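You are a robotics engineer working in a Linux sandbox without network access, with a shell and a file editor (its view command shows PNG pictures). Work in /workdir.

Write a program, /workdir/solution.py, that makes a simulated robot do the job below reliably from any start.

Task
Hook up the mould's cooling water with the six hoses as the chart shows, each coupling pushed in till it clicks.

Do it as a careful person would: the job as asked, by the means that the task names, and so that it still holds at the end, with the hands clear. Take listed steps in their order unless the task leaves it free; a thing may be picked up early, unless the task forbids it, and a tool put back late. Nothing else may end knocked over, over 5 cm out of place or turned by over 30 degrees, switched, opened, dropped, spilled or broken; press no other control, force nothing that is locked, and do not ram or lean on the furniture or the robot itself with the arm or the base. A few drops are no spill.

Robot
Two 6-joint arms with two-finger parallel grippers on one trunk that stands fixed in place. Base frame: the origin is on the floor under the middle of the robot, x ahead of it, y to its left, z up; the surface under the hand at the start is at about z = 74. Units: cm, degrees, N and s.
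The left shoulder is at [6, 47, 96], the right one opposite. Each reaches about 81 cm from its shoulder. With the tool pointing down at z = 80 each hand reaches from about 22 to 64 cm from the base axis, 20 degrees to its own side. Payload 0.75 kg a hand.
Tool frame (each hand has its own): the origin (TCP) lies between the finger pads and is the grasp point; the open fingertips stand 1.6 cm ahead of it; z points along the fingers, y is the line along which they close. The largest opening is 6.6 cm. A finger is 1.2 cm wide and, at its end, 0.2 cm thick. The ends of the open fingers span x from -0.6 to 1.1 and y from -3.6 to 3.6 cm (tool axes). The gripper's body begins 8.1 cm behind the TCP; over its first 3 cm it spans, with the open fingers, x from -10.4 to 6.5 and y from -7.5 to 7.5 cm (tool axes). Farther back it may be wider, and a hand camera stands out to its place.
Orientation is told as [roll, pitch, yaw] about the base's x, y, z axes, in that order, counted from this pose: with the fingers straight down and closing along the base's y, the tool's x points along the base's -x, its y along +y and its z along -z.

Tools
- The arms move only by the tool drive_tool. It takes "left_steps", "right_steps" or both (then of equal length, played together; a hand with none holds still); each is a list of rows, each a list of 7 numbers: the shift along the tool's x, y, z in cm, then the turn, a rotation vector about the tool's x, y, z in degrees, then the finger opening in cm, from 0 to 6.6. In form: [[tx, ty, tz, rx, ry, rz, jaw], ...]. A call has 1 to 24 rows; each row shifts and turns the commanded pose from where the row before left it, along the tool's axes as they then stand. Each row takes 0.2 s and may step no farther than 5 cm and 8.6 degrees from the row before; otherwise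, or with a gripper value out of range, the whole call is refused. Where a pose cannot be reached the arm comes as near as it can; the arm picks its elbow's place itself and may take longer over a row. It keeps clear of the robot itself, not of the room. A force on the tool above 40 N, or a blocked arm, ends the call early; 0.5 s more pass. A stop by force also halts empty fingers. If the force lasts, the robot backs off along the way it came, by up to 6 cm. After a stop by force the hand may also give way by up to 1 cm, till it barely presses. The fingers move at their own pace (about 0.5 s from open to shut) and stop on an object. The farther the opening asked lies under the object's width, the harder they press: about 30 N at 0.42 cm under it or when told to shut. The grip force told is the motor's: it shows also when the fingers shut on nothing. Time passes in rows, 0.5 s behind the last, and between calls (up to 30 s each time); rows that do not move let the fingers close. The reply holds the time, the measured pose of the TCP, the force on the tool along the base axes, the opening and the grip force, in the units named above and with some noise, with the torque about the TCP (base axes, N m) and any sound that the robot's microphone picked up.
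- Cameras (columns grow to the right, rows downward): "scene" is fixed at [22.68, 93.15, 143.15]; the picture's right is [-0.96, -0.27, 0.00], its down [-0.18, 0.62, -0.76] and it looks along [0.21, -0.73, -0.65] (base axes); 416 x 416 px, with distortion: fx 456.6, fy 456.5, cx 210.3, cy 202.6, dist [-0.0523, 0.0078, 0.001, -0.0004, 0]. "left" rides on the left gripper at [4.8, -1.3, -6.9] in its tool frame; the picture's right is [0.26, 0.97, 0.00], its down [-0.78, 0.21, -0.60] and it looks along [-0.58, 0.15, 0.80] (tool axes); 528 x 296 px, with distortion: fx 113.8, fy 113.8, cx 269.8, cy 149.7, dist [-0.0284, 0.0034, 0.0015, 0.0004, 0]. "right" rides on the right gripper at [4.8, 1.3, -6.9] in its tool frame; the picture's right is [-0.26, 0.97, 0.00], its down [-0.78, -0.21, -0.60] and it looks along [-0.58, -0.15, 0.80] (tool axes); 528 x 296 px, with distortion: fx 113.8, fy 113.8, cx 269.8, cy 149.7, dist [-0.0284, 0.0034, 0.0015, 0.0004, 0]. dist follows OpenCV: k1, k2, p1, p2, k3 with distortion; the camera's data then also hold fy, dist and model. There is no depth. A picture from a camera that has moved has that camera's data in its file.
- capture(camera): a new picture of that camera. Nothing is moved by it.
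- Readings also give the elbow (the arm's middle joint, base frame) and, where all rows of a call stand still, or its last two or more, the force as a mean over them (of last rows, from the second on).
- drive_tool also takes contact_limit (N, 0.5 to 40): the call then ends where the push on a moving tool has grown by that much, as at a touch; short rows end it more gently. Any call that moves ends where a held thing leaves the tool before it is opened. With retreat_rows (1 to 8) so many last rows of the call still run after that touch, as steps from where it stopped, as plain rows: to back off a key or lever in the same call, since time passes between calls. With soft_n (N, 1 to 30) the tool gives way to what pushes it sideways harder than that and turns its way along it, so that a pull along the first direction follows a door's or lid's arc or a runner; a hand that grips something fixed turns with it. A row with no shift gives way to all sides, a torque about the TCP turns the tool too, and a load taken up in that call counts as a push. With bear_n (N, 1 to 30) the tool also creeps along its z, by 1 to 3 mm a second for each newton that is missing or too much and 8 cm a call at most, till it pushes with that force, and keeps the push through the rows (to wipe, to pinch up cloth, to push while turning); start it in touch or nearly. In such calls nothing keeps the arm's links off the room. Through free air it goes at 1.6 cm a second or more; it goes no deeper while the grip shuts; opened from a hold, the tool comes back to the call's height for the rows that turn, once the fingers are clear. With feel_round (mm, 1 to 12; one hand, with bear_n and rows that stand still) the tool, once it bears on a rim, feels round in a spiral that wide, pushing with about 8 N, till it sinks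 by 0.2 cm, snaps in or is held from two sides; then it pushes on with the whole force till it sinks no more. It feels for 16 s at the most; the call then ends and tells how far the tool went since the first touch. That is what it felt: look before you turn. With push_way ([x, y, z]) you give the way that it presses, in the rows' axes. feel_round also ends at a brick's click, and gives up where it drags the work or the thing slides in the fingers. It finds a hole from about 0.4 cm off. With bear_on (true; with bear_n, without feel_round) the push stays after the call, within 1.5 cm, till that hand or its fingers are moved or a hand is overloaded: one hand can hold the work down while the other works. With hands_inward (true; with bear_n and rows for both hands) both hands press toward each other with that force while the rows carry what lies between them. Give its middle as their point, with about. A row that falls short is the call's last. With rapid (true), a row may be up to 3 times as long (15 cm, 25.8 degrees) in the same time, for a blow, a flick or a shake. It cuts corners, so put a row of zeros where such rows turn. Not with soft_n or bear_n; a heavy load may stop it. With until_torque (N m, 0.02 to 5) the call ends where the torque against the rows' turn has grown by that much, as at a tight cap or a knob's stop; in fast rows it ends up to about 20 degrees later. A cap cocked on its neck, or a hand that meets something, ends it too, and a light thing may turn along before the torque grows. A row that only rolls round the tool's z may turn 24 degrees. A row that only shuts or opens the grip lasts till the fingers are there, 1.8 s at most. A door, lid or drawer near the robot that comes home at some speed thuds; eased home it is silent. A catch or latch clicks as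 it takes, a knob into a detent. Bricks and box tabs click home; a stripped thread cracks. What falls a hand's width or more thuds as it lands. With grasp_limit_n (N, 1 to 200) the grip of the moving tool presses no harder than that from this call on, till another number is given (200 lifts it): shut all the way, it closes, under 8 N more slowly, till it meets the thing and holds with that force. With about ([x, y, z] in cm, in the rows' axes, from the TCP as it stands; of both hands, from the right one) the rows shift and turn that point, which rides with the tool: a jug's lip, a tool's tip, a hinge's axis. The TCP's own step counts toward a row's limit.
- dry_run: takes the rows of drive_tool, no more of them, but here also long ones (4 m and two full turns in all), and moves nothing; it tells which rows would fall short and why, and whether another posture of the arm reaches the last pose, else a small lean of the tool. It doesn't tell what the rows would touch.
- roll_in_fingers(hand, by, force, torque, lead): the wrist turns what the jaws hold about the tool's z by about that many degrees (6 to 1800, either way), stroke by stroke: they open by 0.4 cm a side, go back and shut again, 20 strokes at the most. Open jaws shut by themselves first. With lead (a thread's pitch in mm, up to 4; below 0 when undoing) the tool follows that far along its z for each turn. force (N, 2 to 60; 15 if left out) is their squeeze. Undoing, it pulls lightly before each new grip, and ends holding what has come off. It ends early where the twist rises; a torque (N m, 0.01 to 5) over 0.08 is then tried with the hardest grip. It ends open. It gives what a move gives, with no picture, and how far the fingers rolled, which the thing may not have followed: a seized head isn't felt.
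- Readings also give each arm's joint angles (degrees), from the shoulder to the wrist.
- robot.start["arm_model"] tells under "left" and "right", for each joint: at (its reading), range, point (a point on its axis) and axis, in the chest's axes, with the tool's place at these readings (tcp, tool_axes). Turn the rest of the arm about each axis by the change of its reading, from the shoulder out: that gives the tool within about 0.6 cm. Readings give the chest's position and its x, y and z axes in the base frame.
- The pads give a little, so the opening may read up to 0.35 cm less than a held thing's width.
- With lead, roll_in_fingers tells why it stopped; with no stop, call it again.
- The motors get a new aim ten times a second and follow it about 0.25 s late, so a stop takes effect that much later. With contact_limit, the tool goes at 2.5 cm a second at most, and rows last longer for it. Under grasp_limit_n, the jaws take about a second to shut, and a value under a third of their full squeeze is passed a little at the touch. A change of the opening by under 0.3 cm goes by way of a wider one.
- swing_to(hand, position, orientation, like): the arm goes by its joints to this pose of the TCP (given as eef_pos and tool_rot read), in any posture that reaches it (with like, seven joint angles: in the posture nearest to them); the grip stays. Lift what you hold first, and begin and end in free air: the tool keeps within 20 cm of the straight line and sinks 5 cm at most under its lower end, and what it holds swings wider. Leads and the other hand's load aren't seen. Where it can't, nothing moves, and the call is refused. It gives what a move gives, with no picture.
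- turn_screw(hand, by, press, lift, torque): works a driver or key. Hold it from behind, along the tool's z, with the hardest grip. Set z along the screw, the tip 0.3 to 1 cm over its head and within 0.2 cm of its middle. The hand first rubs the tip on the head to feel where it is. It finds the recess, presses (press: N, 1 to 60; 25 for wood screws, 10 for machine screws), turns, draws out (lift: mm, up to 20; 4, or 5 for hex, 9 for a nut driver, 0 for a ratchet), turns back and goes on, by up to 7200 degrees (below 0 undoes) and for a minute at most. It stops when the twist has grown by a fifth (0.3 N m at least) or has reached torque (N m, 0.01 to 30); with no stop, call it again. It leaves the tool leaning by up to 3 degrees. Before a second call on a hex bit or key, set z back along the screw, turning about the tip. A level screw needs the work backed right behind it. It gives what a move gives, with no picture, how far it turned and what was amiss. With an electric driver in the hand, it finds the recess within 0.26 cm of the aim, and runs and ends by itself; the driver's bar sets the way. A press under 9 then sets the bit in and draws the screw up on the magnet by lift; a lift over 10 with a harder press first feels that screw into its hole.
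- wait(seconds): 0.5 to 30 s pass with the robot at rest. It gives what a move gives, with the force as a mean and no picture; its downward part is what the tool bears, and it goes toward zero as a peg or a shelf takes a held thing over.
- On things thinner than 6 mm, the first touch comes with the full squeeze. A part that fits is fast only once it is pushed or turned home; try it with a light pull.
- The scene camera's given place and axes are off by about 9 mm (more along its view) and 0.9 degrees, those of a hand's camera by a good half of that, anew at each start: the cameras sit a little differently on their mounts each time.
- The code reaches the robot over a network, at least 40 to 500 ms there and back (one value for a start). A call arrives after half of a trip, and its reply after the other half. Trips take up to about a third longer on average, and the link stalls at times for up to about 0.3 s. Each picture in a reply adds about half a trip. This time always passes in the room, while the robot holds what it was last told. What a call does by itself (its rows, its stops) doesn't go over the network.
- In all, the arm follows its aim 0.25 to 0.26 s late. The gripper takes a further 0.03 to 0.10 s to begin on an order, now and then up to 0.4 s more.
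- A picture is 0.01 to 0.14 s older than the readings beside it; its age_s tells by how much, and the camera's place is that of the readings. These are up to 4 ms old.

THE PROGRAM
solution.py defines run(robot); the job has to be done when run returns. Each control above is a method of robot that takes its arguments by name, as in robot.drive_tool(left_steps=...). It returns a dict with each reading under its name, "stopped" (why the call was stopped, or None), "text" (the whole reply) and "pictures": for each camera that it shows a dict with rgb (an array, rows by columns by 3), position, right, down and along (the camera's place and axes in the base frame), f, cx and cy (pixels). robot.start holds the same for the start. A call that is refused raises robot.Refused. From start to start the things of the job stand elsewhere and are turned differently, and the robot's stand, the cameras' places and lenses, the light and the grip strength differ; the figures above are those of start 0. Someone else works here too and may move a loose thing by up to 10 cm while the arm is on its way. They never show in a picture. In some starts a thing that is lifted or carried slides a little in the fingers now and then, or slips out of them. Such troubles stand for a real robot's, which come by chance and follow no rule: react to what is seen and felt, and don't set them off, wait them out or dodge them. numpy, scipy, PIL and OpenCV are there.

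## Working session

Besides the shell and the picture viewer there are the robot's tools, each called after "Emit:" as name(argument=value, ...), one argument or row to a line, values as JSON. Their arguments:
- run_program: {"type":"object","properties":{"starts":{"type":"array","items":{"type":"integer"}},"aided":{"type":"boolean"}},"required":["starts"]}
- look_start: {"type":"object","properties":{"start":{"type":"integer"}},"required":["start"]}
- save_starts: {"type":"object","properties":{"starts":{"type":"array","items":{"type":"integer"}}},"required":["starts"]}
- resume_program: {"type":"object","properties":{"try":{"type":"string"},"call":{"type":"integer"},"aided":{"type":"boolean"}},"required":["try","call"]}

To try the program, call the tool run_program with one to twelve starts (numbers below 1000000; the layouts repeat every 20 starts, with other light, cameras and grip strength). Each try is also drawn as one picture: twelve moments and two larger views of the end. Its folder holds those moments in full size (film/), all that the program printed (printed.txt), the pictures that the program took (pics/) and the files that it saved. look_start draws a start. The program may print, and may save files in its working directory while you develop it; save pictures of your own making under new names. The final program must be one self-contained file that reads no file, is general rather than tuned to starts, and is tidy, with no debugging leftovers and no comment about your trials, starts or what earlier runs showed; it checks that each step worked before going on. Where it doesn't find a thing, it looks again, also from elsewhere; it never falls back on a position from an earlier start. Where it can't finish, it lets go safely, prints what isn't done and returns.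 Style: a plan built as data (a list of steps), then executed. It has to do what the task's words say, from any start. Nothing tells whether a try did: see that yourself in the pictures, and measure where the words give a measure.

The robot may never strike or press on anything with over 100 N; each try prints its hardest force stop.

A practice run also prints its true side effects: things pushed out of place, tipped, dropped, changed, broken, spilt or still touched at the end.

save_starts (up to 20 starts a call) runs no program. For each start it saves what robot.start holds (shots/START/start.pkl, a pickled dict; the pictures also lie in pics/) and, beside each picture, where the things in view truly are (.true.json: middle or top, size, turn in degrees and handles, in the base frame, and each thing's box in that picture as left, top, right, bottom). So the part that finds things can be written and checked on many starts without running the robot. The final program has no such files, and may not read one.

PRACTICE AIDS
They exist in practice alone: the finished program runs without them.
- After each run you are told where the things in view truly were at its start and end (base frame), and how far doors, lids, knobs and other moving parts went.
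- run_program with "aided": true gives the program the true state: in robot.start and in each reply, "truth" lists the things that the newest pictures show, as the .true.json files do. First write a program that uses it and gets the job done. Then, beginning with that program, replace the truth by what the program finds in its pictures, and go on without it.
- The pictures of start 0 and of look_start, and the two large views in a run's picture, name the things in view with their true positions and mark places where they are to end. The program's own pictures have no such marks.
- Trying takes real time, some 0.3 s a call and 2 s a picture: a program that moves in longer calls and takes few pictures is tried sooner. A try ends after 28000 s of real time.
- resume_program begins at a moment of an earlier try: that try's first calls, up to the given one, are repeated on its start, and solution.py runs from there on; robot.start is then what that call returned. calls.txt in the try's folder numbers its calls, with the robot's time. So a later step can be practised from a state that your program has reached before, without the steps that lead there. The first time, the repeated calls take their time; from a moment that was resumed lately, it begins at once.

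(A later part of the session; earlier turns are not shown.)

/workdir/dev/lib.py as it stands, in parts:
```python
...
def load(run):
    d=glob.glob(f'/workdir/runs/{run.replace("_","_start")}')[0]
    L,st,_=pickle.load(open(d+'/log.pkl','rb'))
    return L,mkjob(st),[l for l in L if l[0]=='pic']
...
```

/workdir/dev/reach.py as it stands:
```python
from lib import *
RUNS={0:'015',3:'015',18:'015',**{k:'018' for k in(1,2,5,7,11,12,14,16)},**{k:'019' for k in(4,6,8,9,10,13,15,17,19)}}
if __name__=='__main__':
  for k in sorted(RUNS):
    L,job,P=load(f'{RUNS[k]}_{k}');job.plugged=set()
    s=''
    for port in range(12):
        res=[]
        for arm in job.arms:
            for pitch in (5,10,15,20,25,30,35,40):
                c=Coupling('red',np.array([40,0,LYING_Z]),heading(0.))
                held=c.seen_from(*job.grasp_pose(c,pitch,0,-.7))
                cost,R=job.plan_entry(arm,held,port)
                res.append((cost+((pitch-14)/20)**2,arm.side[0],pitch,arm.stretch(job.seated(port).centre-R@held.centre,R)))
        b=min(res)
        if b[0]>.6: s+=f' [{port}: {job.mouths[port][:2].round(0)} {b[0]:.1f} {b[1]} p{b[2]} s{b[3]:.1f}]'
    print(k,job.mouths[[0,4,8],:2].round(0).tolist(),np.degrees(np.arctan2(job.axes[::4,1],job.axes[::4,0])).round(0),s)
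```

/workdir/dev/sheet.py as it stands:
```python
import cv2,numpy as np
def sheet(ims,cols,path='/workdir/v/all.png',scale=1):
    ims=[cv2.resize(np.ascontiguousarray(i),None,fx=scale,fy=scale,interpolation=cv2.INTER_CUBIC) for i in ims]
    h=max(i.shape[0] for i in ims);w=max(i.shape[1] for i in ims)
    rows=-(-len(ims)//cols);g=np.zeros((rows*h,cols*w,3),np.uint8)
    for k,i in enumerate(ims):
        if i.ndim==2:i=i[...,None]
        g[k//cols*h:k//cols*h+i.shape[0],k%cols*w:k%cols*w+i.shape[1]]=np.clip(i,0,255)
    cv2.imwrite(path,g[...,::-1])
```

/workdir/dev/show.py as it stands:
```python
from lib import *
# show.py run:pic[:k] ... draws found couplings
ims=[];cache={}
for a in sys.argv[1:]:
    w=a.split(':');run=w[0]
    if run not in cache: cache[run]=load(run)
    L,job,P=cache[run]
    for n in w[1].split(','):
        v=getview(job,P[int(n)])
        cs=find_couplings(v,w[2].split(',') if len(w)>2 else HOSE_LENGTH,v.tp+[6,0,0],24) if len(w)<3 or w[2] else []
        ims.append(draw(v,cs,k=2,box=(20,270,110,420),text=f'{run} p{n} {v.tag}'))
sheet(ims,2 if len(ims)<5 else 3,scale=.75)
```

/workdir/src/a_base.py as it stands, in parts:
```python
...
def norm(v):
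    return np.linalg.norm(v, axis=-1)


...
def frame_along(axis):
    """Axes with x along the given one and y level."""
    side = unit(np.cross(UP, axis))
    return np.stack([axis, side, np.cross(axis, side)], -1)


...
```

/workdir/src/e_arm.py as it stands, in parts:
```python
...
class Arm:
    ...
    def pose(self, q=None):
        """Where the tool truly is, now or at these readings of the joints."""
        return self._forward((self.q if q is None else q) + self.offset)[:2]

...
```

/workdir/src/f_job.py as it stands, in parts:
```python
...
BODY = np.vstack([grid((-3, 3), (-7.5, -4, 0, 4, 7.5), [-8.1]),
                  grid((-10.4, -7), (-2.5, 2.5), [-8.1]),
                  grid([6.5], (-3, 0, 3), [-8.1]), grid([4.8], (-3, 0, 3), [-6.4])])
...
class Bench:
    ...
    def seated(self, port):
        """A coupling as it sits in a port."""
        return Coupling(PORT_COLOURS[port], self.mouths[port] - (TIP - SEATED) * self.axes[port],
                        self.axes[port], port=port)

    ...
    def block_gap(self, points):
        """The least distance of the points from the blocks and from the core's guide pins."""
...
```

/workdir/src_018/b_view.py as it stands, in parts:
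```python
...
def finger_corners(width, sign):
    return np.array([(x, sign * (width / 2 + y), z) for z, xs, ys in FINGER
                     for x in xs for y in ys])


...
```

View /workdir/v/all.png

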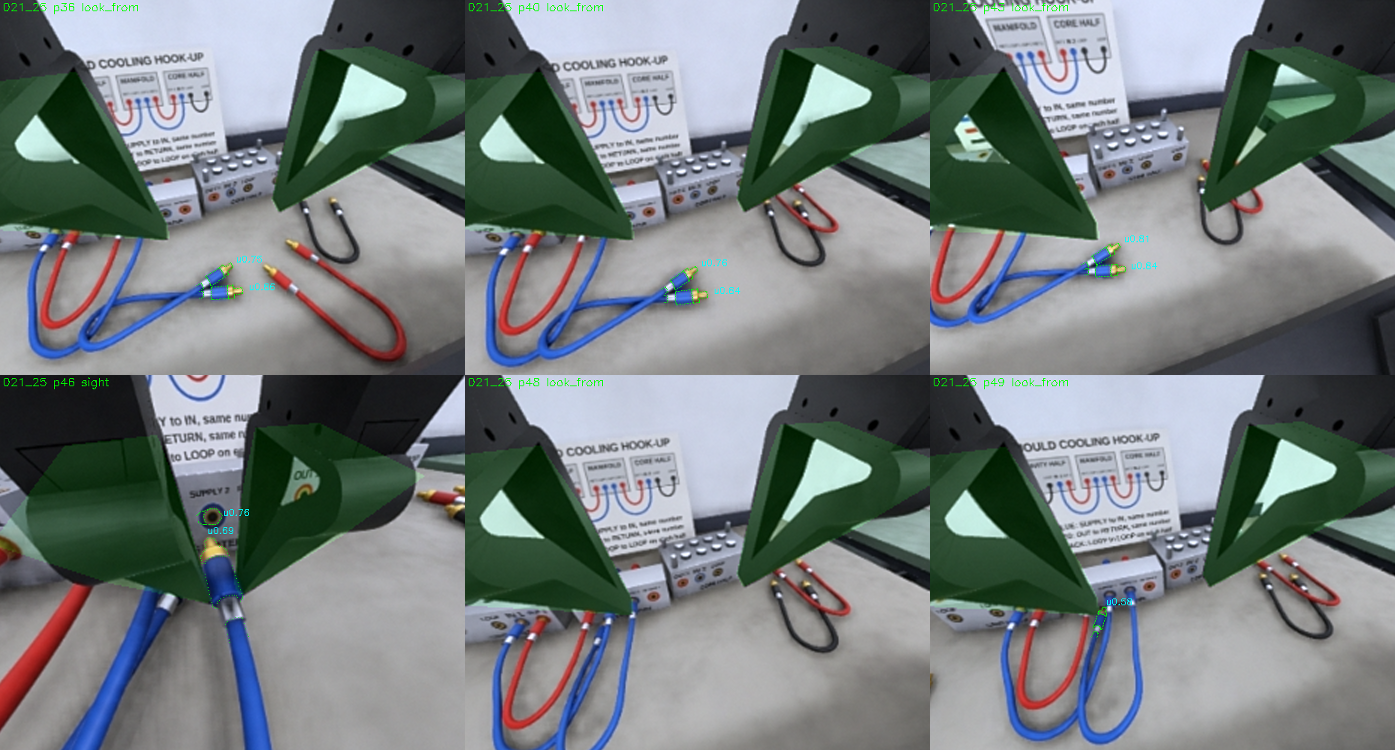

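```bash
cd /workdir/dev; awk '$1>=225 && $1<=325' ../runs/021_start28/notes.txt | grep -v doubt| cut -c1-230; awk '$1>=515 && $1<=590' ../runs/021_start29/notes.txt | grep -v doubt| cut -c1-230; python3 show.py 021_28:35,36,41:blue 021_29:59,60,61:blue
```

```text
227 c139 p33 choices []
230 c141 p34 choices []
234 c143 p35 choices [((16.0), u(40.72 0.00 74.41 y-9 r-0 f0.87), 9), (0.0, u(51.13 -19.49 76.38 y-24 r-6 f0.64), 9)]
234 c143 p35 === plug 9 u(51.13 -19.49 76.38 y-24 r-6 f0.64)
234 c143 p35 grasp 3.30 right 30 0 -1.20
238 c145 p36 hover u(53.53 -20.10 73.92 y-24 r3 f0.54) TRUE u(52.40 -19.60 74.90 y-27 r0 f1.00)
238 c145 p36 grasp 6.50 25 0 spot -0.70
240 c146 p36 EXTRA stopped in row 6 (right hand): the force on the tool passed its limit at 40 N (the readings are from after the stop); the commanded pose is now the measured one ['stopped in row 6 (right hand): the force on the 
240 c147 p37 near u(52.86 -19.68 74.86 y-27 r-3 f0.62) TRUE u(52.40 -19.60 74.90 y-27 r0 f1.00)
244 c149 p37 EXTRA stopped in row 5 (right hand): the force on the tool passed its limit at 42 N (the readings are from after the stop); the commanded pose is now the measured one ['stopped in row 5 (right hand): the force on the 
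246 c150 p37 EXTRA stopped in row 4 (right hand): the force on the tool passed its limit at 43 N (the readings are from after the stop); the commanded pose is now the measured one ['stopped in row 4 (right hand): the force on the 
246 c150 p37 down [-0.47 -0.37  3.02] [-4.6 -2.8  7.9]
247 c151 p37 width 0.00 [-4.7 -3.6  1.3] 24.90
248 c152 p37 FAILED 9
253 c155 p38 choices [((1.5), u(51.58 -19.28 75.94 y-22 r-7 f0.69), 9)]
253 c155 p38 === plug 9 u(51.58 -19.28 75.94 y-22 r-7 f0.69)
253 c155 p38 grasp 4.51 right 25 0 -0.70
258 c157 p39 hover u(53.05 -19.81 74.49 y-26 r-2 f0.63) TRUE u(52.40 -19.60 74.90 y-27 r0 f1.00)
258 c157 p39 grasp 5.22 25 0 spot -0.70
260 c158 p39 EXTRA stopped in row 7 (right hand): the force on the tool passed its limit at 40 N (the readings are from after the stop); the commanded pose is now the measured one ['stopped in row 7 (right hand): the force on the 
260 c159 p40 near u(53.71 -20.43 73.73 y-21 r8 f0.55) TRUE u(52.40 -19.60 74.90 y-27 r0 f1.00)
262 c160 p40 EXTRA stopped in row 3 (right hand): the force on the tool passed its limit at 66 N (the readings are from after the stop); the commanded pose is now the measured one ['stopped in row 3 (right hand): the force on the 
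264 c161 p40 EXTRA stopped in row 3 (right hand): the force on the tool passed its limit at 48 N (the readings are from after the stop); the commanded pose is now the measured one ['stopped in row 3 (right hand): the force on the 
266 c162 p40 EXTRA stopped in row 7 (right hand): the force on the tool passed its limit at 46 N (the readings are from after the stop); the commanded pose is now the measured one ['stopped in row 7 (right hand): the force on the 
266 c162 p40 down [-1.24  1.04  5.48] [-3.8 -0.8  7.7]
267 c163 p40 width 0.00 [-1.9 -3.4 -0.1] 25.70
269 c164 p40 FAILED 9
273 c167 p41 choices [((0.0), u(52.57 -19.63 74.74 y-23 r-5 f0.68), 9)]
273 c167 p41 === plug 9 u(52.57 -19.63 74.74 y-23 r-5 f0.68)
273 c167 p41 grasp 2.84 right 25 0 -0.70
277 c169 p42 hover u(53.04 -19.82 74.51 y-26 r-1 f0.64) TRUE u(52.40 -19.60 74.90 y-27 r0 f1.00)
277 c169 p42 grasp 5.07 20 20 spot -0.70
280 c171 p43 near u(52.61 -19.57 75.11 y-26 r-3 f0.86) TRUE u(52.40 -19.60 74.90 y-27 r0 f1.00)
284 c173 p43 down [ 0.2  -0.03  1.2 ] [-22.9 -19.7  24.4]
285 c174 p43 width 0.00 [ 5.   2.6 -1.4] 25.30
286 c175 p43 FAILED 9
291 c178 p44 choices []
294 c180 p45 choices []
298 c182 p46 choices [((16.2), u(40.84 0.17 74.16 y-10 r1 f0.83), 9), ((3.0), u(51.14 -18.94 76.35 y-23 r-7 f0.70), 9)]
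298 c182 p46 === plug 9 u(51.14 -18.94 76.35 y-23 r-7 f0.70)
298 c182 p46 grasp 2.91 right 30 -12 -1.20
302 c184 p47 hover u(52.32 -18.68 75.50 y-27 r-8 f0.47) TRUE u(52.50 -18.90 74.90 y-26 r0 f1.00)
302 c184 p47 grasp 7.44 20 6 spot 0.10
305 c186 p48 near u(54.70 -20.96 71.31 y-14 r11 f0.40) TRUE u(52.50 -18.90 74.90 y-26 r0 f1.00)
307 c187 p48 EXTRA stopped in row 5 (right hand): the force on the tool passed its limit at 44 N (the readings are from after the stop); the commanded pose is now the measured one ['stopped in row 5 (right hand): the force on the 
312 c189 p48 EXTRA stopped in row 12 (right hand): the force on the tool passed its limit at 40 N (the readings are from after the stop); the commanded pose is now the measured one ['stopped in row 12 (right hand): the force on th
312 c189 p48 down [-0.24  3.19  3.7 ] [-3.4 -1.6  4.1]
313 c190 p48 width 1.07 [0.8 7.9 7.5] 33.30
316 c191 p48 EXTRA None ['heard: pop']
320 c193 p48 FAILED 9
518 c274 p58 released [ 0.2 -0.3 -0.7] w2.52 TIP [59.4  7.1 78.2] y0 r0
522 c277 p59 choices [(0.0, u(52.14 19.99 75.12 y26 r-1 f0.63), 2)]
522 c277 p59 === plug 2 u(52.14 19.99 75.12 y26 r-1 f0.63)
522 c277 p59 grasp 0.84 left 20 -12 -0.70
527 c279 p60 hover u(52.23 19.87 75.50 y27 r-4 f0.83) TRUE u(52.80 19.60 74.90 y26 r0 f1.00)
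527 c279 p60 grasp 1.69 30 6 spot -0.70
531 c281 p61 near u(52.32 19.86 75.31 y27 r-3 f0.81) TRUE u(52.80 19.60 74.90 y26 r0 f1.00)
537 c284 p61 EXTRA stopped in row 6 (left hand): the force on the tool passed its limit at 40 N (the readings are from after the stop); the commanded pose is now the measured one ['stopped in row 6 (left hand): the force on the to
537 c284 p61 down [-0.68 -0.78  2.19] [-8.9  1.7 11.6]
538 c285 p61 width 0.00 [-3.   0.4  3.9] 26.10
540 c286 p61 FAILED 2
546 c289 p62 choices [((1.5), u(52.35 19.63 74.98 y23 r-3 f0.67), 2)]
546 c289 p62 === plug 2 u(52.35 19.63 74.98 y23 r-3 f0.67)
546 c289 p62 grasp 0.95 left 30 0 -0.70
550 c291 p63 hover u(52.79 19.79 74.87 y25 r-3 f0.62) TRUE u(52.80 19.30 74.90 y26 r0 f1.00)
550 c291 p63 grasp 4.27 35 0 spot -0.70
553 c293 p64 near u(52.47 19.46 75.28 y28 r0 f0.69) TRUE u(52.90 19.20 75.00 y26 r2 f1.00)
559 c296 p64 EXTRA stopped in row 3 (left hand): the force on the tool passed its limit at 40 N (the readings are from after the stop); the commanded pose is now the measured one ['stopped in row 3 (left hand): the force on the to
559 c296 p64 down [-0.92 -0.49  2.52] [-9.2  1.4 11.5]
560 c297 p64 width 0.02 [-4.3  0.3  5.1] 25.70
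562 c298 p64 FAILED 2
568 c301 p65 choices [((0.0), u(53.67 19.28 73.80 y15 r1 f0.48), 2)]
568 c301 p65 === plug 2 u(53.67 19.28 73.80 y15 r1 f0.48)
568 c301 p65 grasp 0.97 left 30 6 -0.70
573 c303 p66 hover u(57.36 21.30 71.52 y4 r21 f0.39) TRUE u(53.30 18.50 74.90 y23 r0 f1.00)
573 c303 p66 grasp 12.31 5 0 spot -1.20
576 c304 p66 EXTRA stopped in row 5 (left hand): the force on the tool passed its limit at 59 N (the readings are from after the stop); the commanded pose is now the measured one ['stopped in row 5 (left hand): the force on the to
576 c305 p67 near None
576 c305 p67 FAILED 2
582 c308 p68 choices []
585 c310 p69 choices [((1.5), u(53.55 18.60 74.45 y18 r-3 f0.59), 2)]
585 c310 p69 === plug 2 u(53.55 18.60 74.45 y18 r-3 f0.59)
585 c310 p69 grasp 1.72 left 30 0 -0.70
590 c312 p70 hover u(52.84 18.33 75.70 y21 r-7 f0.51) TRUE u(53.60 18.20 74.90 y22 r0 f1.00)
590 c312 p70 grasp 7.98 30 0 spot -0.70
```

View /workdir/v/all.png

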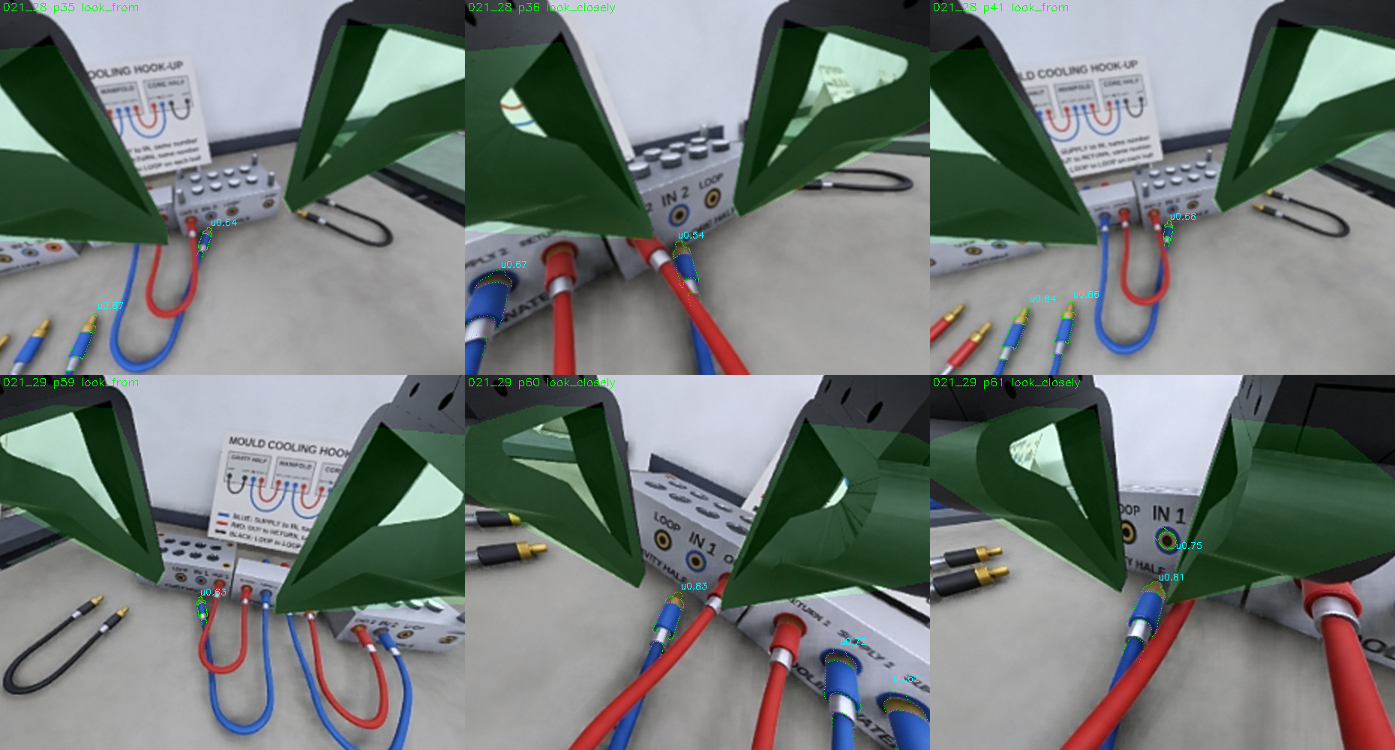

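```bash
cd /workdir/dev; grep -n -A14 "^def finger_corners" ../src/b_view.py; grep -n "^FINGER" -A4 ../src/b_view.py; cat > stops.py <<'E'
from lib import *
def fine(w):
    F=np.vstack([finger_corners(w,s) for s in(-1,1)]).reshape(2,4,4,3)
    F=np.linspace(F[:,:-1],F[:,1:],12);F=np.linspace(F,np.roll(F,1,3),5)
    return np.vstack([F.reshape(-1,3),BODY])
for run in sys.argv[1:]:
    L,job,P=load(run);b=job.bench;plugged=set();n=0
    for l in L:
        if l[0]=='state' and l[2]: plugged=l[2]['plugged']
        if l[0] in('move','pic'): n+=1
        if l[0]=='move' and l[5]['stopped'] and 'force' in l[5]['stopped']:
            arm=job.arms[l[1]=='right'];p,R=arm.pose(l[4]);w=l[5][l[1]+'_grip_width'];T=fine(w);W=p+T@R.T
            s=f"{run} c{n} {l[6]} {l[5]['stopped'].split('limit at')[1][:5]} p{p} w{w:.1f}"
            g=np.array([b.block_gap(x[None]) for x in W]);s+=f' block {g.min():.2f}@{T[g.argmin()]} table {W[:,2].min()-74:.1f}'
            best=(9,)
            for k in plugged:
                c=b.seated(k);al=np.clip((W-c.centre)@c.axis,-10,1.6);d=norm(W-c.centre-np.outer(al,c.axis))-np.where(al>-1.8,.87,np.where(al>-3,.58,.46))
                best=min(best,(d.min(),k,al[d.argmin()],str(T[d.argmin()])))
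            if len(best)>1: s+=' seated %.2f port%d s%.1f %s'%best
            print(s)
E
python3 stops.py 021_29 021_28 021_25 021_33 021_59
```

```text
76:def finger_corners(width, sign):
77-    return np.array([(x, sign * (width / 2 + y), z) for z, xs, ys in FINGER
78-                     for x in xs for y in ys])
79-
80-
81-def edge_offsets(view, points, normals, tints, reach):
82-    """For outline points: how many pixels away their edge is, its clearness, and cm per pixel."""
83-    size = 0.01 / (norm(view.pixel(points + 0.01 * normals) - view.pixel(points)) + 1e-6)
84-    steps = np.arange(-2 * reach - 2, 2 * reach + 2.1, 0.25)
85-    line = points[:, None] + normals[:, None] * (size[:, None] * steps)[..., None]
86-    profile = np.einsum('ijk,ik->ij', view.sample(view.rgb, line), tints)
87-    free = view.sample(view.free, line)
88-    fall = np.maximum(profile[:, :-8] - profile[:, 8:], 0) * free[:, :-8] * free[:, 8:]
89-    steps = steps[4:-4]
90-    offset = steps[(fall * np.exp(-0.25 * (steps / reach) ** 2)).argmax(1)]
8:FINGER = [(1.6, (-0.05, 0.8), (0.03, 0.3)), (-1.0, (-0.95, 1.35), (0.27, 1.4)),
9-          (-3.5, (-1.7, 1.9), (0.55, 2.8)), (-5.5, (-2.0, 2.2), (0.9, 3.6))]
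10-# The finger's edges that a hand camera sees: two points on each and the way outward.
11:FINGER_EDGES = np.array([[(-0.15, 0.04, 1.2), (-1.33, 0.37, -2.0), (0, -1, 0)],
12-                         [(0.89, 0.53, 1.2), (1.3, 1.36, -0.8), (1, 1, 0)]])
13-
14-
15-class View:
021_29 c284 move  40 N p[51.3  18.33 78.48] w2.4 block 4.23@[-3.  -7.5 -8.1] table 2.6 seated -0.41 port3 s-3.4 [-0.46 -1.49  0.42]
021_29 c296 move  40 N p[51.02 18.14 78.71] w2.4 block 4.95@[-0.05 -1.49  1.6 ] table 2.9 seated -0.41 port3 s-3.6 [-0.3  -1.28  0.89]
021_29 c304 move  59 N p[51.76 18.42 79.15] w2.2 block 4.84@[-0.05  1.41  1.6 ] table 3.3 seated -0.43 port3 s-3.4 [-0.21 -1.18  1.13]
021_29 c454 move  40 N p[49.93 18.42 79.42] w1.7 block 6.51@[-3.  -7.5 -8.1] table 3.6 seated -0.41 port3 s-5.7 [ 0.62 -1.25  1.13]
021_28 c146 move  40 N p[ 51.53 -19.32  79.15] w2.6 block 2.55@[-1.7  4.1 -3.5] table 3.3 seated -0.49 port8 s-2.4 [1.05 1.93 0.42]
021_28 c149 move  42 N p[ 51.53 -19.31  78.93] w2.5 block 2.32@[-1.7   4.06 -3.5 ] table 3.1 seated -0.49 port8 s-2.5 [1.1  1.8  0.18]
021_28 c150 move  43 N p[ 51.51 -19.42  78.92] w2.7 block 2.29@[-1.7   4.15 -3.5 ] table 3.1 seated -0.54 port8 s-2.5 [1.1  1.88 0.18]
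021_28 c158 move  40 N p[ 51.54 -18.41  80.09] w2.1 block 2.31@[-1.7   3.85 -3.5 ] table 4.3 seated -0.59 port8 s-1.7 [0.38 1.22 1.6 ]
021_28 c160 move  66 N p[ 51.37 -18.42  79.99] w2.4 block 2.91@[-0.05  1.49  1.6 ] table 4.2 seated -0.65 port8 s-1.7 [0.38 1.35 1.6 ]
021_28 c161 move  48 N p[ 51.27 -18.51  79.9 ] w2.6 block 2.92@[-0.05  1.58  1.6 ] table 4.1 seated -0.70 port8 s-1.7 [0.38 1.45 1.6 ]
021_28 c162 move  46 N p[ 51.29 -18.39  79.89] w2.4 block 2.92@[-0.05  1.5   1.6 ] table 4.1 seated -0.68 port8 s-1.7 [0.38 1.36 1.6 ]
021_28 c187 move  44 N p[ 53.37 -17.7   77.73] w2.5 block 1.08@[-0.05  1.56  1.6 ] table 1.7 seated 0.02 port8 s0.2 [-0.62  1.44 -0.05]
021_28 c189 move  40 N p[ 54.37 -17.71  75.99] w2.5 block 0.08@[-0.05  1.56  1.6 ] table -0.0 seated 0.08 port8 s0.6 [-1.15  1.61 -1.68]
021_28 c500 move  40 N p[ 51.3  -18.44  79.95] w2.5 block 2.41@[-1.7   4.03 -3.5 ] table 4.0 seated -0.54 port8 s-1.8 [0.16 1.32 1.6 ]
021_28 c502 move  59 N p[ 51.32 -18.19  79.88] w2.4 block 3.05@[-0.05  1.51  1.6 ] table 3.9 seated -0.40 port8 s-1.5 [-0.05  1.24  1.6 ]
021_25 c216 move  49 N p[42.55 -0.12 78.33] w0.6 block 4.05@[-2.    3.89 -5.5 ] table 2.5 seated -0.42 port4 s-3.4 [-0.46  1.09  0.42]
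021_25 c217 move  40 N p[42.51  0.03 78.31] w0.6 block 4.01@[-2.    3.89 -5.5 ] table 2.5 seated -0.45 port4 s-3.5 [-0.46  0.92  0.42]
021_25 c241 move  56 N p[43.36  3.01 79.17] w2.6 block 3.89@[-3.  -7.5 -8.1] table 3.0 seated -0.36 port4 s-4.2 [ 1.2  -2.17 -0.29]
021_33 c298 press  40 N p[50.67 -1.81 79.57] w1.6 block 0.38@[-2.    4.42 -5.5 ] table 3.6 seated 0.76 port5 s0.5 [-1.09  2.48 -1.45]
021_33 c299 press  40 N p[50.69 -1.81 79.59] w1.6 block 0.36@[-2.    4.42 -5.5 ] table 3.6 seated 0.78 port5 s0.5 [-1.09  2.48 -1.45]
021_33 c302 press  40 N p[50.7  -1.84 79.61] w1.7 block 0.40@[-2.    4.44 -5.5 ] table 3.6 seated 0.78 port5 s0.5 [-1.09  2.49 -1.45]
021_33 c491 move  47 N p[48.44  4.71 80.22] w2.8 block 2.82@[-1.7   4.18 -3.5 ] table 4.4 seated -0.38 port4 s-2.7 [0.8  1.42 1.6 ]
021_33 c495 move  40 N p[49.67  2.82 80.31] w2.5 block 0.64@[-1.36  3.4  -2.36] table 4.6 seated -0.08 port5 s-2.6 [ 0.8  -1.27  1.6 ]
021_33 c505 move  47 N p[48.59  4.75 80.48] w2.7 block 3.08@[-1.7   4.14 -3.5 ] table 4.5 seated -0.32 port4 s-2.3 [0.8  1.64 1.6 ]
021_33 c507 move  58 N p[49.17  3.84 79.54] w2.3 block 2.43@[-0.05  1.47  1.6 ] table 3.6 seated -0.63 port5 s-1.7 [-0.05 -1.47  1.6 ]
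021_33 c508 move  64 N p[49.17  3.81 79.58] w2.6 block 2.39@[-0.05  1.58  1.6 ] table 3.6 seated -0.62 port5 s-1.7 [-0.05 -1.58  1.6 ]
021_33 c509 move  40 N p[49.18  3.78 79.63] w2.6 block 2.36@[-0.05  1.59  1.6 ] table 3.6 seated -0.59 port5 s-1.7 [-0.05 -1.52  1.6 ]
021_33 c519 move  63 N p[47.68  4.7  79.96] w2.8 block 4.02@[-0.05  1.69  1.6 ] table 4.0 seated -0.50 port4 s-3.0 [0.59 1.62 1.6 ]
021_59 c79 move  47 N p[ 49.34 -23.61  79.56] w1.7 block 2.05@[-0.05  1.14  1.6 ] table 3.5 seated -0.06 port7 s-1.0 [0.8  0.86 1.6 ]
021_59 c81 move  48 N p[ 49.31 -23.38  79.54] w1.7 block 2.09@[-0.05  1.14  1.6 ] table 3.5 seated -0.03 port7 s-1.8 [ 0.85 -0.89  1.36]
021_59 c82 move  46 N p[ 49.27 -23.3   79.59] w1.7 block 2.13@[-0.05  1.14  1.6 ] table 3.5 seated -0.14 port7 s-1.6 [ 0.8  -0.86  1.6 ]
021_59 c84 move  40 N p[ 49.22 -23.27  79.61] w1.7 block 2.27@[-0.05  1.14  1.6 ] table 3.4 seated -0.05 port7 s-1.6 [ 0.8  -0.86  1.6 ]
021_59 c86 move  54 N p[ 49.22 -23.23  79.56] w1.6 block 2.27@[-0.05  1.11  1.6 ] table 3.3 seated -0.12 port7 s-1.6 [ 0.8  -0.84  1.6 ]
021_59 c87 move  44 N p[ 49.25 -23.27  79.52] w1.6 block 2.24@[-0.05  1.12  1.6 ] table 3.4 seated -0.07 port7 s-1.6 [ 0.8  -0.85  1.6 ]
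021_59 c89 move  46 N p[ 49.23 -23.24  79.51] w1.6 block 2.27@[-0.05  1.11  1.6 ] table 3.5 seated -0.07 port7 s-1.6 [ 0.8  -0.84  1.6 ]
021_59 c91 move  61 N p[ 49.23 -23.3   79.51] w1.6 block 2.29@[-0.05  1.11  1.6 ] table 3.4 seated -0.04 port7 s-1.7 [ 0.8  -0.84  1.6 ]
021_59 c92 move  42 N p[ 49.32 -23.57  79.49] w1.6 block 2.18@[-0.05  1.11  1.6 ] table 3.5 seated -0.15 port7 s-1.2 [0.8  0.84 1.6 ]
021_59 c93 move  40 N p[ 47.59 -24.66  80.44] w1.6 block 3.84@[-0.05  1.11  1.6 ] table 3.9 seated 1.42 port7 s-2.8 [0.8  0.84 1.6 ]
```

```bash
cd /workdir/dev; cat land.py; ls -d ../runs/0{17,18,19,20,21}_* | sed 's/.*runs\///; s/_start/_/' | tr '\n' ' '; python3 land.py $(ls -d ../runs/0{19,20,21}_* | sed 's/.*runs\///; s/_start/_/') 2>&1 | tail -100
```

```text
from lib import *
import re
# where the free end lay when the second end was sought (first-port axes: depth, aside, up, yaw, rise)
for run in sys.argv[1:]:
    if '_' not in run: continue
    L,job,P=load(run);mate={0:1,2:5,3:4,7:8,6:9,10:11};mate.update({v:k for k,v in mate.items()})
    done=set();out={}
    for i,l in enumerate(L):
        if l[0]=='note' and l[1].startswith('=== plug'):
            port=int(l[1].split()[2]);st=L[i+1][2]
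            if mate[port] in st['plugged'] and port not in done:
                done.add(port);s=l[1]
                for m in L[i+1:i+14]:
                    if m[0]=='note' and m[1].startswith('hover') and 'None' not in m[1]: s=m[1];break
                n=[float(x) for x in re.findall(r'-?\d+\.?\d*',s.split('(')[1])]
                f=mate[port];F=frame_along(job.axes[f]);sg=np.sign((job.mouths[port]-job.mouths[f])@F[:,1]);F[:,1]*=sg
                c=np.array(n[:3]);d=(c-job.mouths[f])@F
                yaw=((n[3]-np.degrees(np.arctan2(F[1,0],F[0,0]))+180)%360-180)*sg
                nb=port+(1 if port>f else -1);g=''
                if nb in st['plugged']: g=' nb%.1f'%(-(c-job.mouths[nb])@frame_along(job.axes[nb])[:,1]*sg)
                out.setdefault(PORT_COLOURS[port],[]).append(f'{f}>{port} [{d[0]:.1f} {d[1]:.1f} {c[2]-LYING_Z:.1f}] y{yaw:.0f} r{n[4]:.0f}{g} face{-(c-job.mouths[port])@job.axes[port]:.1f}')
    for k,v in out.items():
        if k in sys.argv or 'all' in sys.argv: print(run,k,' | '.join(v))
017_18 018_1 018_11 018_12 018_14 018_16 018_2 018_5 018_7 019_10 019_13 019_15 019_17 019_19 019_4 019_6 019_8 019_9 020_22 020_34 020_39 021_20 021_24 021_25 021_28 021_29 021_31 021_33 021_35 021_37 021_59 
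```

```bash
cd /workdir/dev; python3 land.py $(ls -d ../runs/0{17,18,19,20,21}_* | sed 's/.*runs\///; s/_start/_/') red blue 2>&1 | sort -k2,2 -s; cat > geo.py <<'E'
from reach import *
for k in sorted(RUNS):
    L,job,P=load(f'{RUNS[k]}_{k}');m,a=job.mouths,job.axes;s=f'{k:2d} man x{m[5,0]:.0f} y{m[5:7,1].mean():.0f} yaw{np.degrees(np.arctan2(a[5,1],a[5,0])):.0f}'
    for i,j,sg in((4,3,1),(7,8,-1)):
        d=(m[j]-m[i])@frame_along(a[i]);s+=f' | gap {sg*d[1]:.1f} depth {d[0]:.1f} yaw-out {sg*np.degrees(np.arcsin(np.cross(a[i],a[j])[2])):.0f}'
    print(s)
E
python3 geo.py
```

```text
018_1 blue 6>9 [-3.8 10.7 0.0] y20 r1 face4.2 | 2>5 [-6.4 13.4 0.2] y29 r-5 nb8.3 face8.9
018_11 blue 9>6 [-8.2 14.7 0.4] y35 r-10 face10.2
018_12 blue 5>2 [-14.3 6.4 0.5] y-21 r-6 face11.7 | 6>9 [-14.8 12.2 0.2] y64 r-2 face14.7
018_14 blue 2>5 [-4.9 11.9 0.2] y23 r-3 face7.0
018_16 blue 5>2 [-4.8 11.9 0.1] y24 r0 face4.1 | 6>9 [-4.0 10.6 0.2] y16 r-4 face7.7
018_2 blue 6>9 [-5.5 11.7 0.2] y25 r-3 face8.0 | 5>2 [-5.9 12.8 0.1] y27 r-2 face9.2
018_5 blue 5>2 [-8.1 15.4 0.3] y39 r-3 face8.8 | 6>9 [-3.9 2.6 5.3] y98 r10 face5.1
018_7 blue 2>5 [-6.1 13.8 0.3] y31 r-3 face11.3 | 9>6 [-5.6 13.0 -0.3] y28 r-1 nb5.7 face9.3
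020_22 blue 5>2 [-3.5 -8.9 0.2] y-11 r-2 face13.9
020_34 blue 9>6 [-4.0 11.4 0.0] y20 r-4 face5.8
021_20 blue 5>2 [-3.9 11.5 -0.2] y19 r-2 face6.4 | 6>9 [-8.4 13.4 0.5] y38 r-5 face10.1
021_24 blue 5>2 [-6.2 12.8 0.2] y29 r-2 face9.6 | 9>6 [-3.0 6.5 0.3] y0 r-3 nb11.8 face4.7
021_25 blue 5>2 [-6.5 14.5 0.2] y31 r-3 face7.1 | 6>9 [-0.6 -6.1 -2.0] y9 r17 face1.0
021_28 blue 6>9 [-4.7 12.9 -1.0] y24 r3 face2.0 | 5>2 [-6.7 14.1 0.2] y34 r-2 face5.3
021_29 blue 9>6 [-5.9 13.3 0.0] y30 r-1 face10.8 | 5>2 [-5.4 12.2 0.6] y26 r-4 face5.0
021_31 blue 6>9 [-3.9 9.9 0.2] y16 r-3 face3.0 | 2>5 [-4.9 12.6 0.2] y25 r-3 nb9.5 face11.5
021_33 blue 5>2 [-6.6 16.1 0.2] y47 r-7 face8.7 | 6>9 [-1.4 -6.2 -1.3] y22 r3 face11.1
021_35 blue 5>2 [-4.2 10.7 0.1] y19 r-1 face4.1 | 6>9 [-5.0 11.3 0.3] y22 r-3 face2.8
021_37 blue 6>9 [-4.3 10.9 0.3] y18 r-3 face8.4 | 5>2 [-5.5 12.8 -0.4] y29 r3 face5.6
021_59 blue 6>9 [-4.6 10.8 0.3] y20 r-4 face8.1 | 2>5 [-3.7 -4.0 1.6] y-39 r-16 nb22.8 face4.7
018_1 red 3>4 [-3.9 9.2 0.0] y13 r-2 nb4.1 face6.3 | 8>7 [-4.3 9.6 -0.1] y14 r-2 nb4.7 face5.5
018_11 red 3>4 [-2.5 7.0 0.4] y4 r-7 face8.8 | 8>7 [-4.5 10.4 -0.0] y20 r-2 nb4.2 face6.6
018_12 red 3>4 [-3.3 8.7 0.4] y9 r-7 nb3.3 face5.8 | 8>7 [-3.3 8.4 0.3] y7 r-7 nb5.3 face3.2
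018_14 red 3>4 [-2.8 8.8 0.2] y10 r-4 nb4.2 face4.7 | 8>7 [-3.0 9.9 0.3] y15 r-3 face4.4
018_16 red 3>4 [-15.3 -0.3 1.3] y-149 r-15 nb11.5 face16.1 | 7>8 [-2.2 7.5 0.3] y4 r-4 nb3.1 face5.7
018_2 red 4>3 [-2.3 7.9 -0.1] y7 r-2 nb2.4 face6.1 | 8>7 [-8.8 12.1 0.2] y44 r-6 nb-1.2 face3.3
018_5 red 3>4 [-7.7 -5.1 -0.3] y-42 r-4 nb19.4 face6.5 | 7>8 [-3.3 9.2 -0.0] y12 r-7 face5.7
018_7 red 3>4 [-2.8 8.2 0.3] y7 r-7 nb3.3 face8.0 | 8>7 [-2.3 8.0 -0.0] y5 r-5 nb2.4 face6.0
020_22 red 4>3 [-3.4 9.1 0.1] y13 r-3 face6.7
020_34 red 8>7 [-2.1 6.3 1.0] y-5 r-14 nb5.7 face4.0
020_39 red 7>8 [-2.9 8.8 0.3] y10 r-6 face5.6
021_20 red 4>3 [-2.1 7.6 0.4] y2 r-8 nb4.2 face4.7 | 7>8 [-2.4 8.2 0.4] y7 r-4 face5.2
021_24 red 4>3 [-2.2 7.1 -0.0] y1 r-2 nb4.4 face5.5 | 7>8 [-4.8 9.6 0.4] y19 r-9 face3.1
021_25 red 4>3 [-3.0 7.1 0.3] y0 r-4 nb6.7 face3.3 | 7>8 [-2.8 8.7 0.1] y11 r-4 face5.1
021_28 red 8>7 [-3.5 10.1 0.2] y16 r-6 face5.8 | 4>3 [-3.1 5.3 0.2] y-4 r-2 nb6.8 face1.7 | 7>8 [-6.4 10.3 0.9] y15 r-11 face3.6
021_29 red 8>7 [-3.0 8.6 0.3] y9 r-9 nb5.0 face8.0 | 4>3 [-3.3 8.2 0.3] y11 r-3 face2.9
021_31 red 7>8 [-3.4 8.0 0.6] y4 r-17 nb6.0 face3.0 | 3>4 [-2.7 8.5 0.4] y8 r-8 nb4.7 face9.4
021_33 red 4>3 [-8.8 14.0 0.1] y46 r-4 face10.2 | 7>8 [-2.7 8.4 0.2] y8 r-5 face4.9
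021_35 red 4>3 [-3.5 7.3 0.3] y3 r-5 nb4.2 face3.3 | 8>7 [-2.4 8.2 0.2] y8 r-3 nb3.6 face5.4
021_37 red 7>8 [-2.7 7.7 0.1] y6 r-3 nb3.3 face6.7 | 4>3 [-3.2 8.7 0.3] y11 r-4 face3.3
021_59 red 7>8 [-2.8 8.7 0.3] y9 r-5 face5.6 | 4>3 [-3.3 9.5 0.2] y13 r-5 face3.2
 0 man x53 y10 yaw-0 | gap 6.8 depth 2.6 yaw-out -8 | gap 8.6 depth 3.2 yaw-out 27
 1 man x53 y1 yaw1 | gap 9.0 depth -2.3 yaw-out -1 | gap 8.6 depth 1.2 yaw-out -15
 2 man x58 y-15 yaw0 | gap 8.1 depth 4.0 yaw-out 19 | gap 8.4 depth 2.5 yaw-out 13
 3 man x53 y0 yaw1 | gap 8.8 depth 0.4 yaw-out 11 | gap 9.1 depth -0.8 yaw-out 1
 4 man x52 y-10 yaw0 | gap 7.0 depth 3.3 yaw-out -3 | gap 5.7 depth -1.7 yaw-out -0
 5 man x49 y-5 yaw0 | gap 9.2 depth 0.5 yaw-out -7 | gap 6.8 depth 2.2 yaw-out -6
 6 man x54 y-0 yaw0 | gap 8.7 depth 1.9 yaw-out 5 | gap 8.6 depth 0.2 yaw-out 15
 7 man x58 y-10 yaw0 | gap 6.9 depth -4.4 yaw-out -5 | gap 6.4 depth -4.0 yaw-out 2
 8 man x58 y-5 yaw0 | gap 8.0 depth -1.4 yaw-out 1 | gap 6.1 depth -2.6 yaw-out 2
 9 man x58 y6 yaw0 | gap 6.0 depth -0.1 yaw-out 6 | gap 8.9 depth -3.8 yaw-out -7
10 man x58 y-15 yaw0 | gap 8.4 depth -1.5 yaw-out 4 | gap 8.2 depth 0.7 yaw-out 15
11 man x58 y-5 yaw-0 | gap 8.3 depth -5.0 yaw-out -12 | gap 9.2 depth 0.0 yaw-out -12
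12 man x57 y-11 yaw-1 | gap 7.8 depth -2.7 yaw-out 1 | gap 9.6 depth -0.1 yaw-out 1
13 man x53 y-0 yaw-0 | gap 8.5 depth 3.5 yaw-out 17 | gap 6.3 depth 3.5 yaw-out 23
14 man x59 y-5 yaw0 | gap 9.0 depth -2.7 yaw-out 5 | gap 8.0 depth -2.8 yaw-out 8
15 man x52 y-0 yaw0 | gap 8.2 depth -0.4 yaw-out 16 | gap 7.3 depth -2.2 yaw-out -6
16 man x58 y-15 yaw-1 | gap 9.4 depth -0.9 yaw-out 9 | gap 9.0 depth 3.3 yaw-out 26
17 man x53 y-5 yaw0 | gap 5.9 depth 1.3 yaw-out 19 | gap 7.2 depth 4.0 yaw-out 3
18 man x57 y5 yaw0 | gap 7.6 depth -4.5 yaw-out -8 | gap 7.7 depth -1.4 yaw-out 5
19 man x53 y-16 yaw-0 | gap 7.0 depth 0.5 yaw-out 11 | gap 6.0 depth 4.6 yaw-out 25
```

```bash
cd /workdir/dev; awk '($1>=50 && $1<=100) || ($1>=195 && $1<=203) || ($1>=250 && $1<=262)' ../runs/021_start33/notes.txt | grep -E "doubt .u|park|choices|hover|grasp" | cut -c1-300; python3 show.py 021_33:10,14,15,27,32,33
```

```text
57 c25 p10 doubt [u(38.31 -10.83 74.33 y11 r0 f0.73), u(36.88 -3.59 74.38 y11 r0 f0.74), u(37.98 1.43 74.53 y-4 r-4 f0.66), u(38.33 8.74 74.60 y-3 r-5 f0.64)] [[22.03 19.08 27.15 47.93] [19.17 22.03 20.23 28.39] [26.69 19.43 22.03 19.02] [46.8  26.58 19.24 22.03]] [[ 0.   -2.1  -2.1  -1.76] [ 1.9   
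57 c25 p10 === park P u(37.98 1.43 74.53 y-4 r-4 f0.66) [((1.3802119758291356), array([46.5 , 23.75, 74.87])), ((4.416662475249791), array([ 46.5 , -16.25,  74.87]))]
57 c25 p10 grasp 0.08 left 15 0 -0.70
62 c27 p11 hover u(37.74 1.53 75.20 y-3 r-3 f0.76) TRUE u(38.20 1.70 74.90 y-3 r0 f1.00)
62 c27 p11 grasp 0.03 15 0 spot -0.70
82 c38 p13 doubt [u(42.00 16.02 74.78 y-42 r-8 f0.69), u(43.65 21.32 75.03 y-111 r-40 f0.44), u(44.22 21.43 74.40 y5 r-10 f0.70)] [[22.03 21.36 18.36] [26.99 22.06 25.49] [18.35 25.47 22.03]] [[ 0.   -1.99 -2.25] [-0.45  0.    0.45] [ 2.14 -0.45 -0.11]]
87 c40 p14 doubt [u(38.65 -11.11 73.91 y15 r7 f0.75), u(36.82 -3.60 74.46 y10 r-1 f0.74), u(42.26 16.39 74.52 y-40 r-12 f0.70)] [[22.03 18.79 94.51] [19.02 22.03 64.31] [68.74 47.3   4.92]] [[-0.11 -2.1  -1.77] [ 1.9   0.   -1.87] [ 2.22  2.22 -3.08]]
90 c42 p15 doubt [u(42.27 16.04 74.48 y-43 r-5 f0.64)] [[4.74]] [[3.16]]
90 c42 p15 choices [((-8.0), d(39.65 27.07 74.89 y0 r-3 f0.71), 3), ((-10.7), d(40.55 19.98 74.16 y2 r2 f0.62), 4)]
90 c42 p15 grasp 0.45 left 15 0 -0.70
96 c44 p16 hover d(40.05 20.20 75.25 y2 r-2 f0.67) TRUE u(40.40 20.40 74.90 y2 r2 f1.00)
96 c44 p16 grasp 10.32 15 0 spot 0.10
202 c115 p27 doubt [u(35.89 -3.41 75.71 y11 r-6 f0.71), u(37.90 -10.48 74.62 y10 r-3 f0.73)] [[22.03  2.75] [ 2.75 22.03]] [[ 0.    3.12] [-3.17 -0.04]]
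202 c115 p27 choices [((3.2), u(35.89 -3.41 75.71 y11 r-6 f0.71), 2), ((0.0), u(37.90 -10.48 74.62 y10 r-3 f0.73), 5)]
202 c115 p27 grasp 0.88 right 20 0 -0.70
255 c147 p32 choices []
258 c149 p33 doubt [u(46.49 17.91 74.49 y47 r-6 f0.67), u(46.94 15.19 74.93 y12 r-3 f0.51), u(51.14 1.85 78.20 y-0 r0 f1.00)] [[20.26 17.27  6.32] [17.27 14.18  7.35] [ 6.32  7.35 14.45]] [[-3.51 -3.82  2.32] [ 3.9   3.66  2.99] [-2.16 -2.44 -3.84]]
258 c149 p33 choices [(0.0, u(46.49 17.91 74.49 y47 r-6 f0.67), 2)]
258 c149 p33 grasp 0.30 left 15 0 -0.70
```

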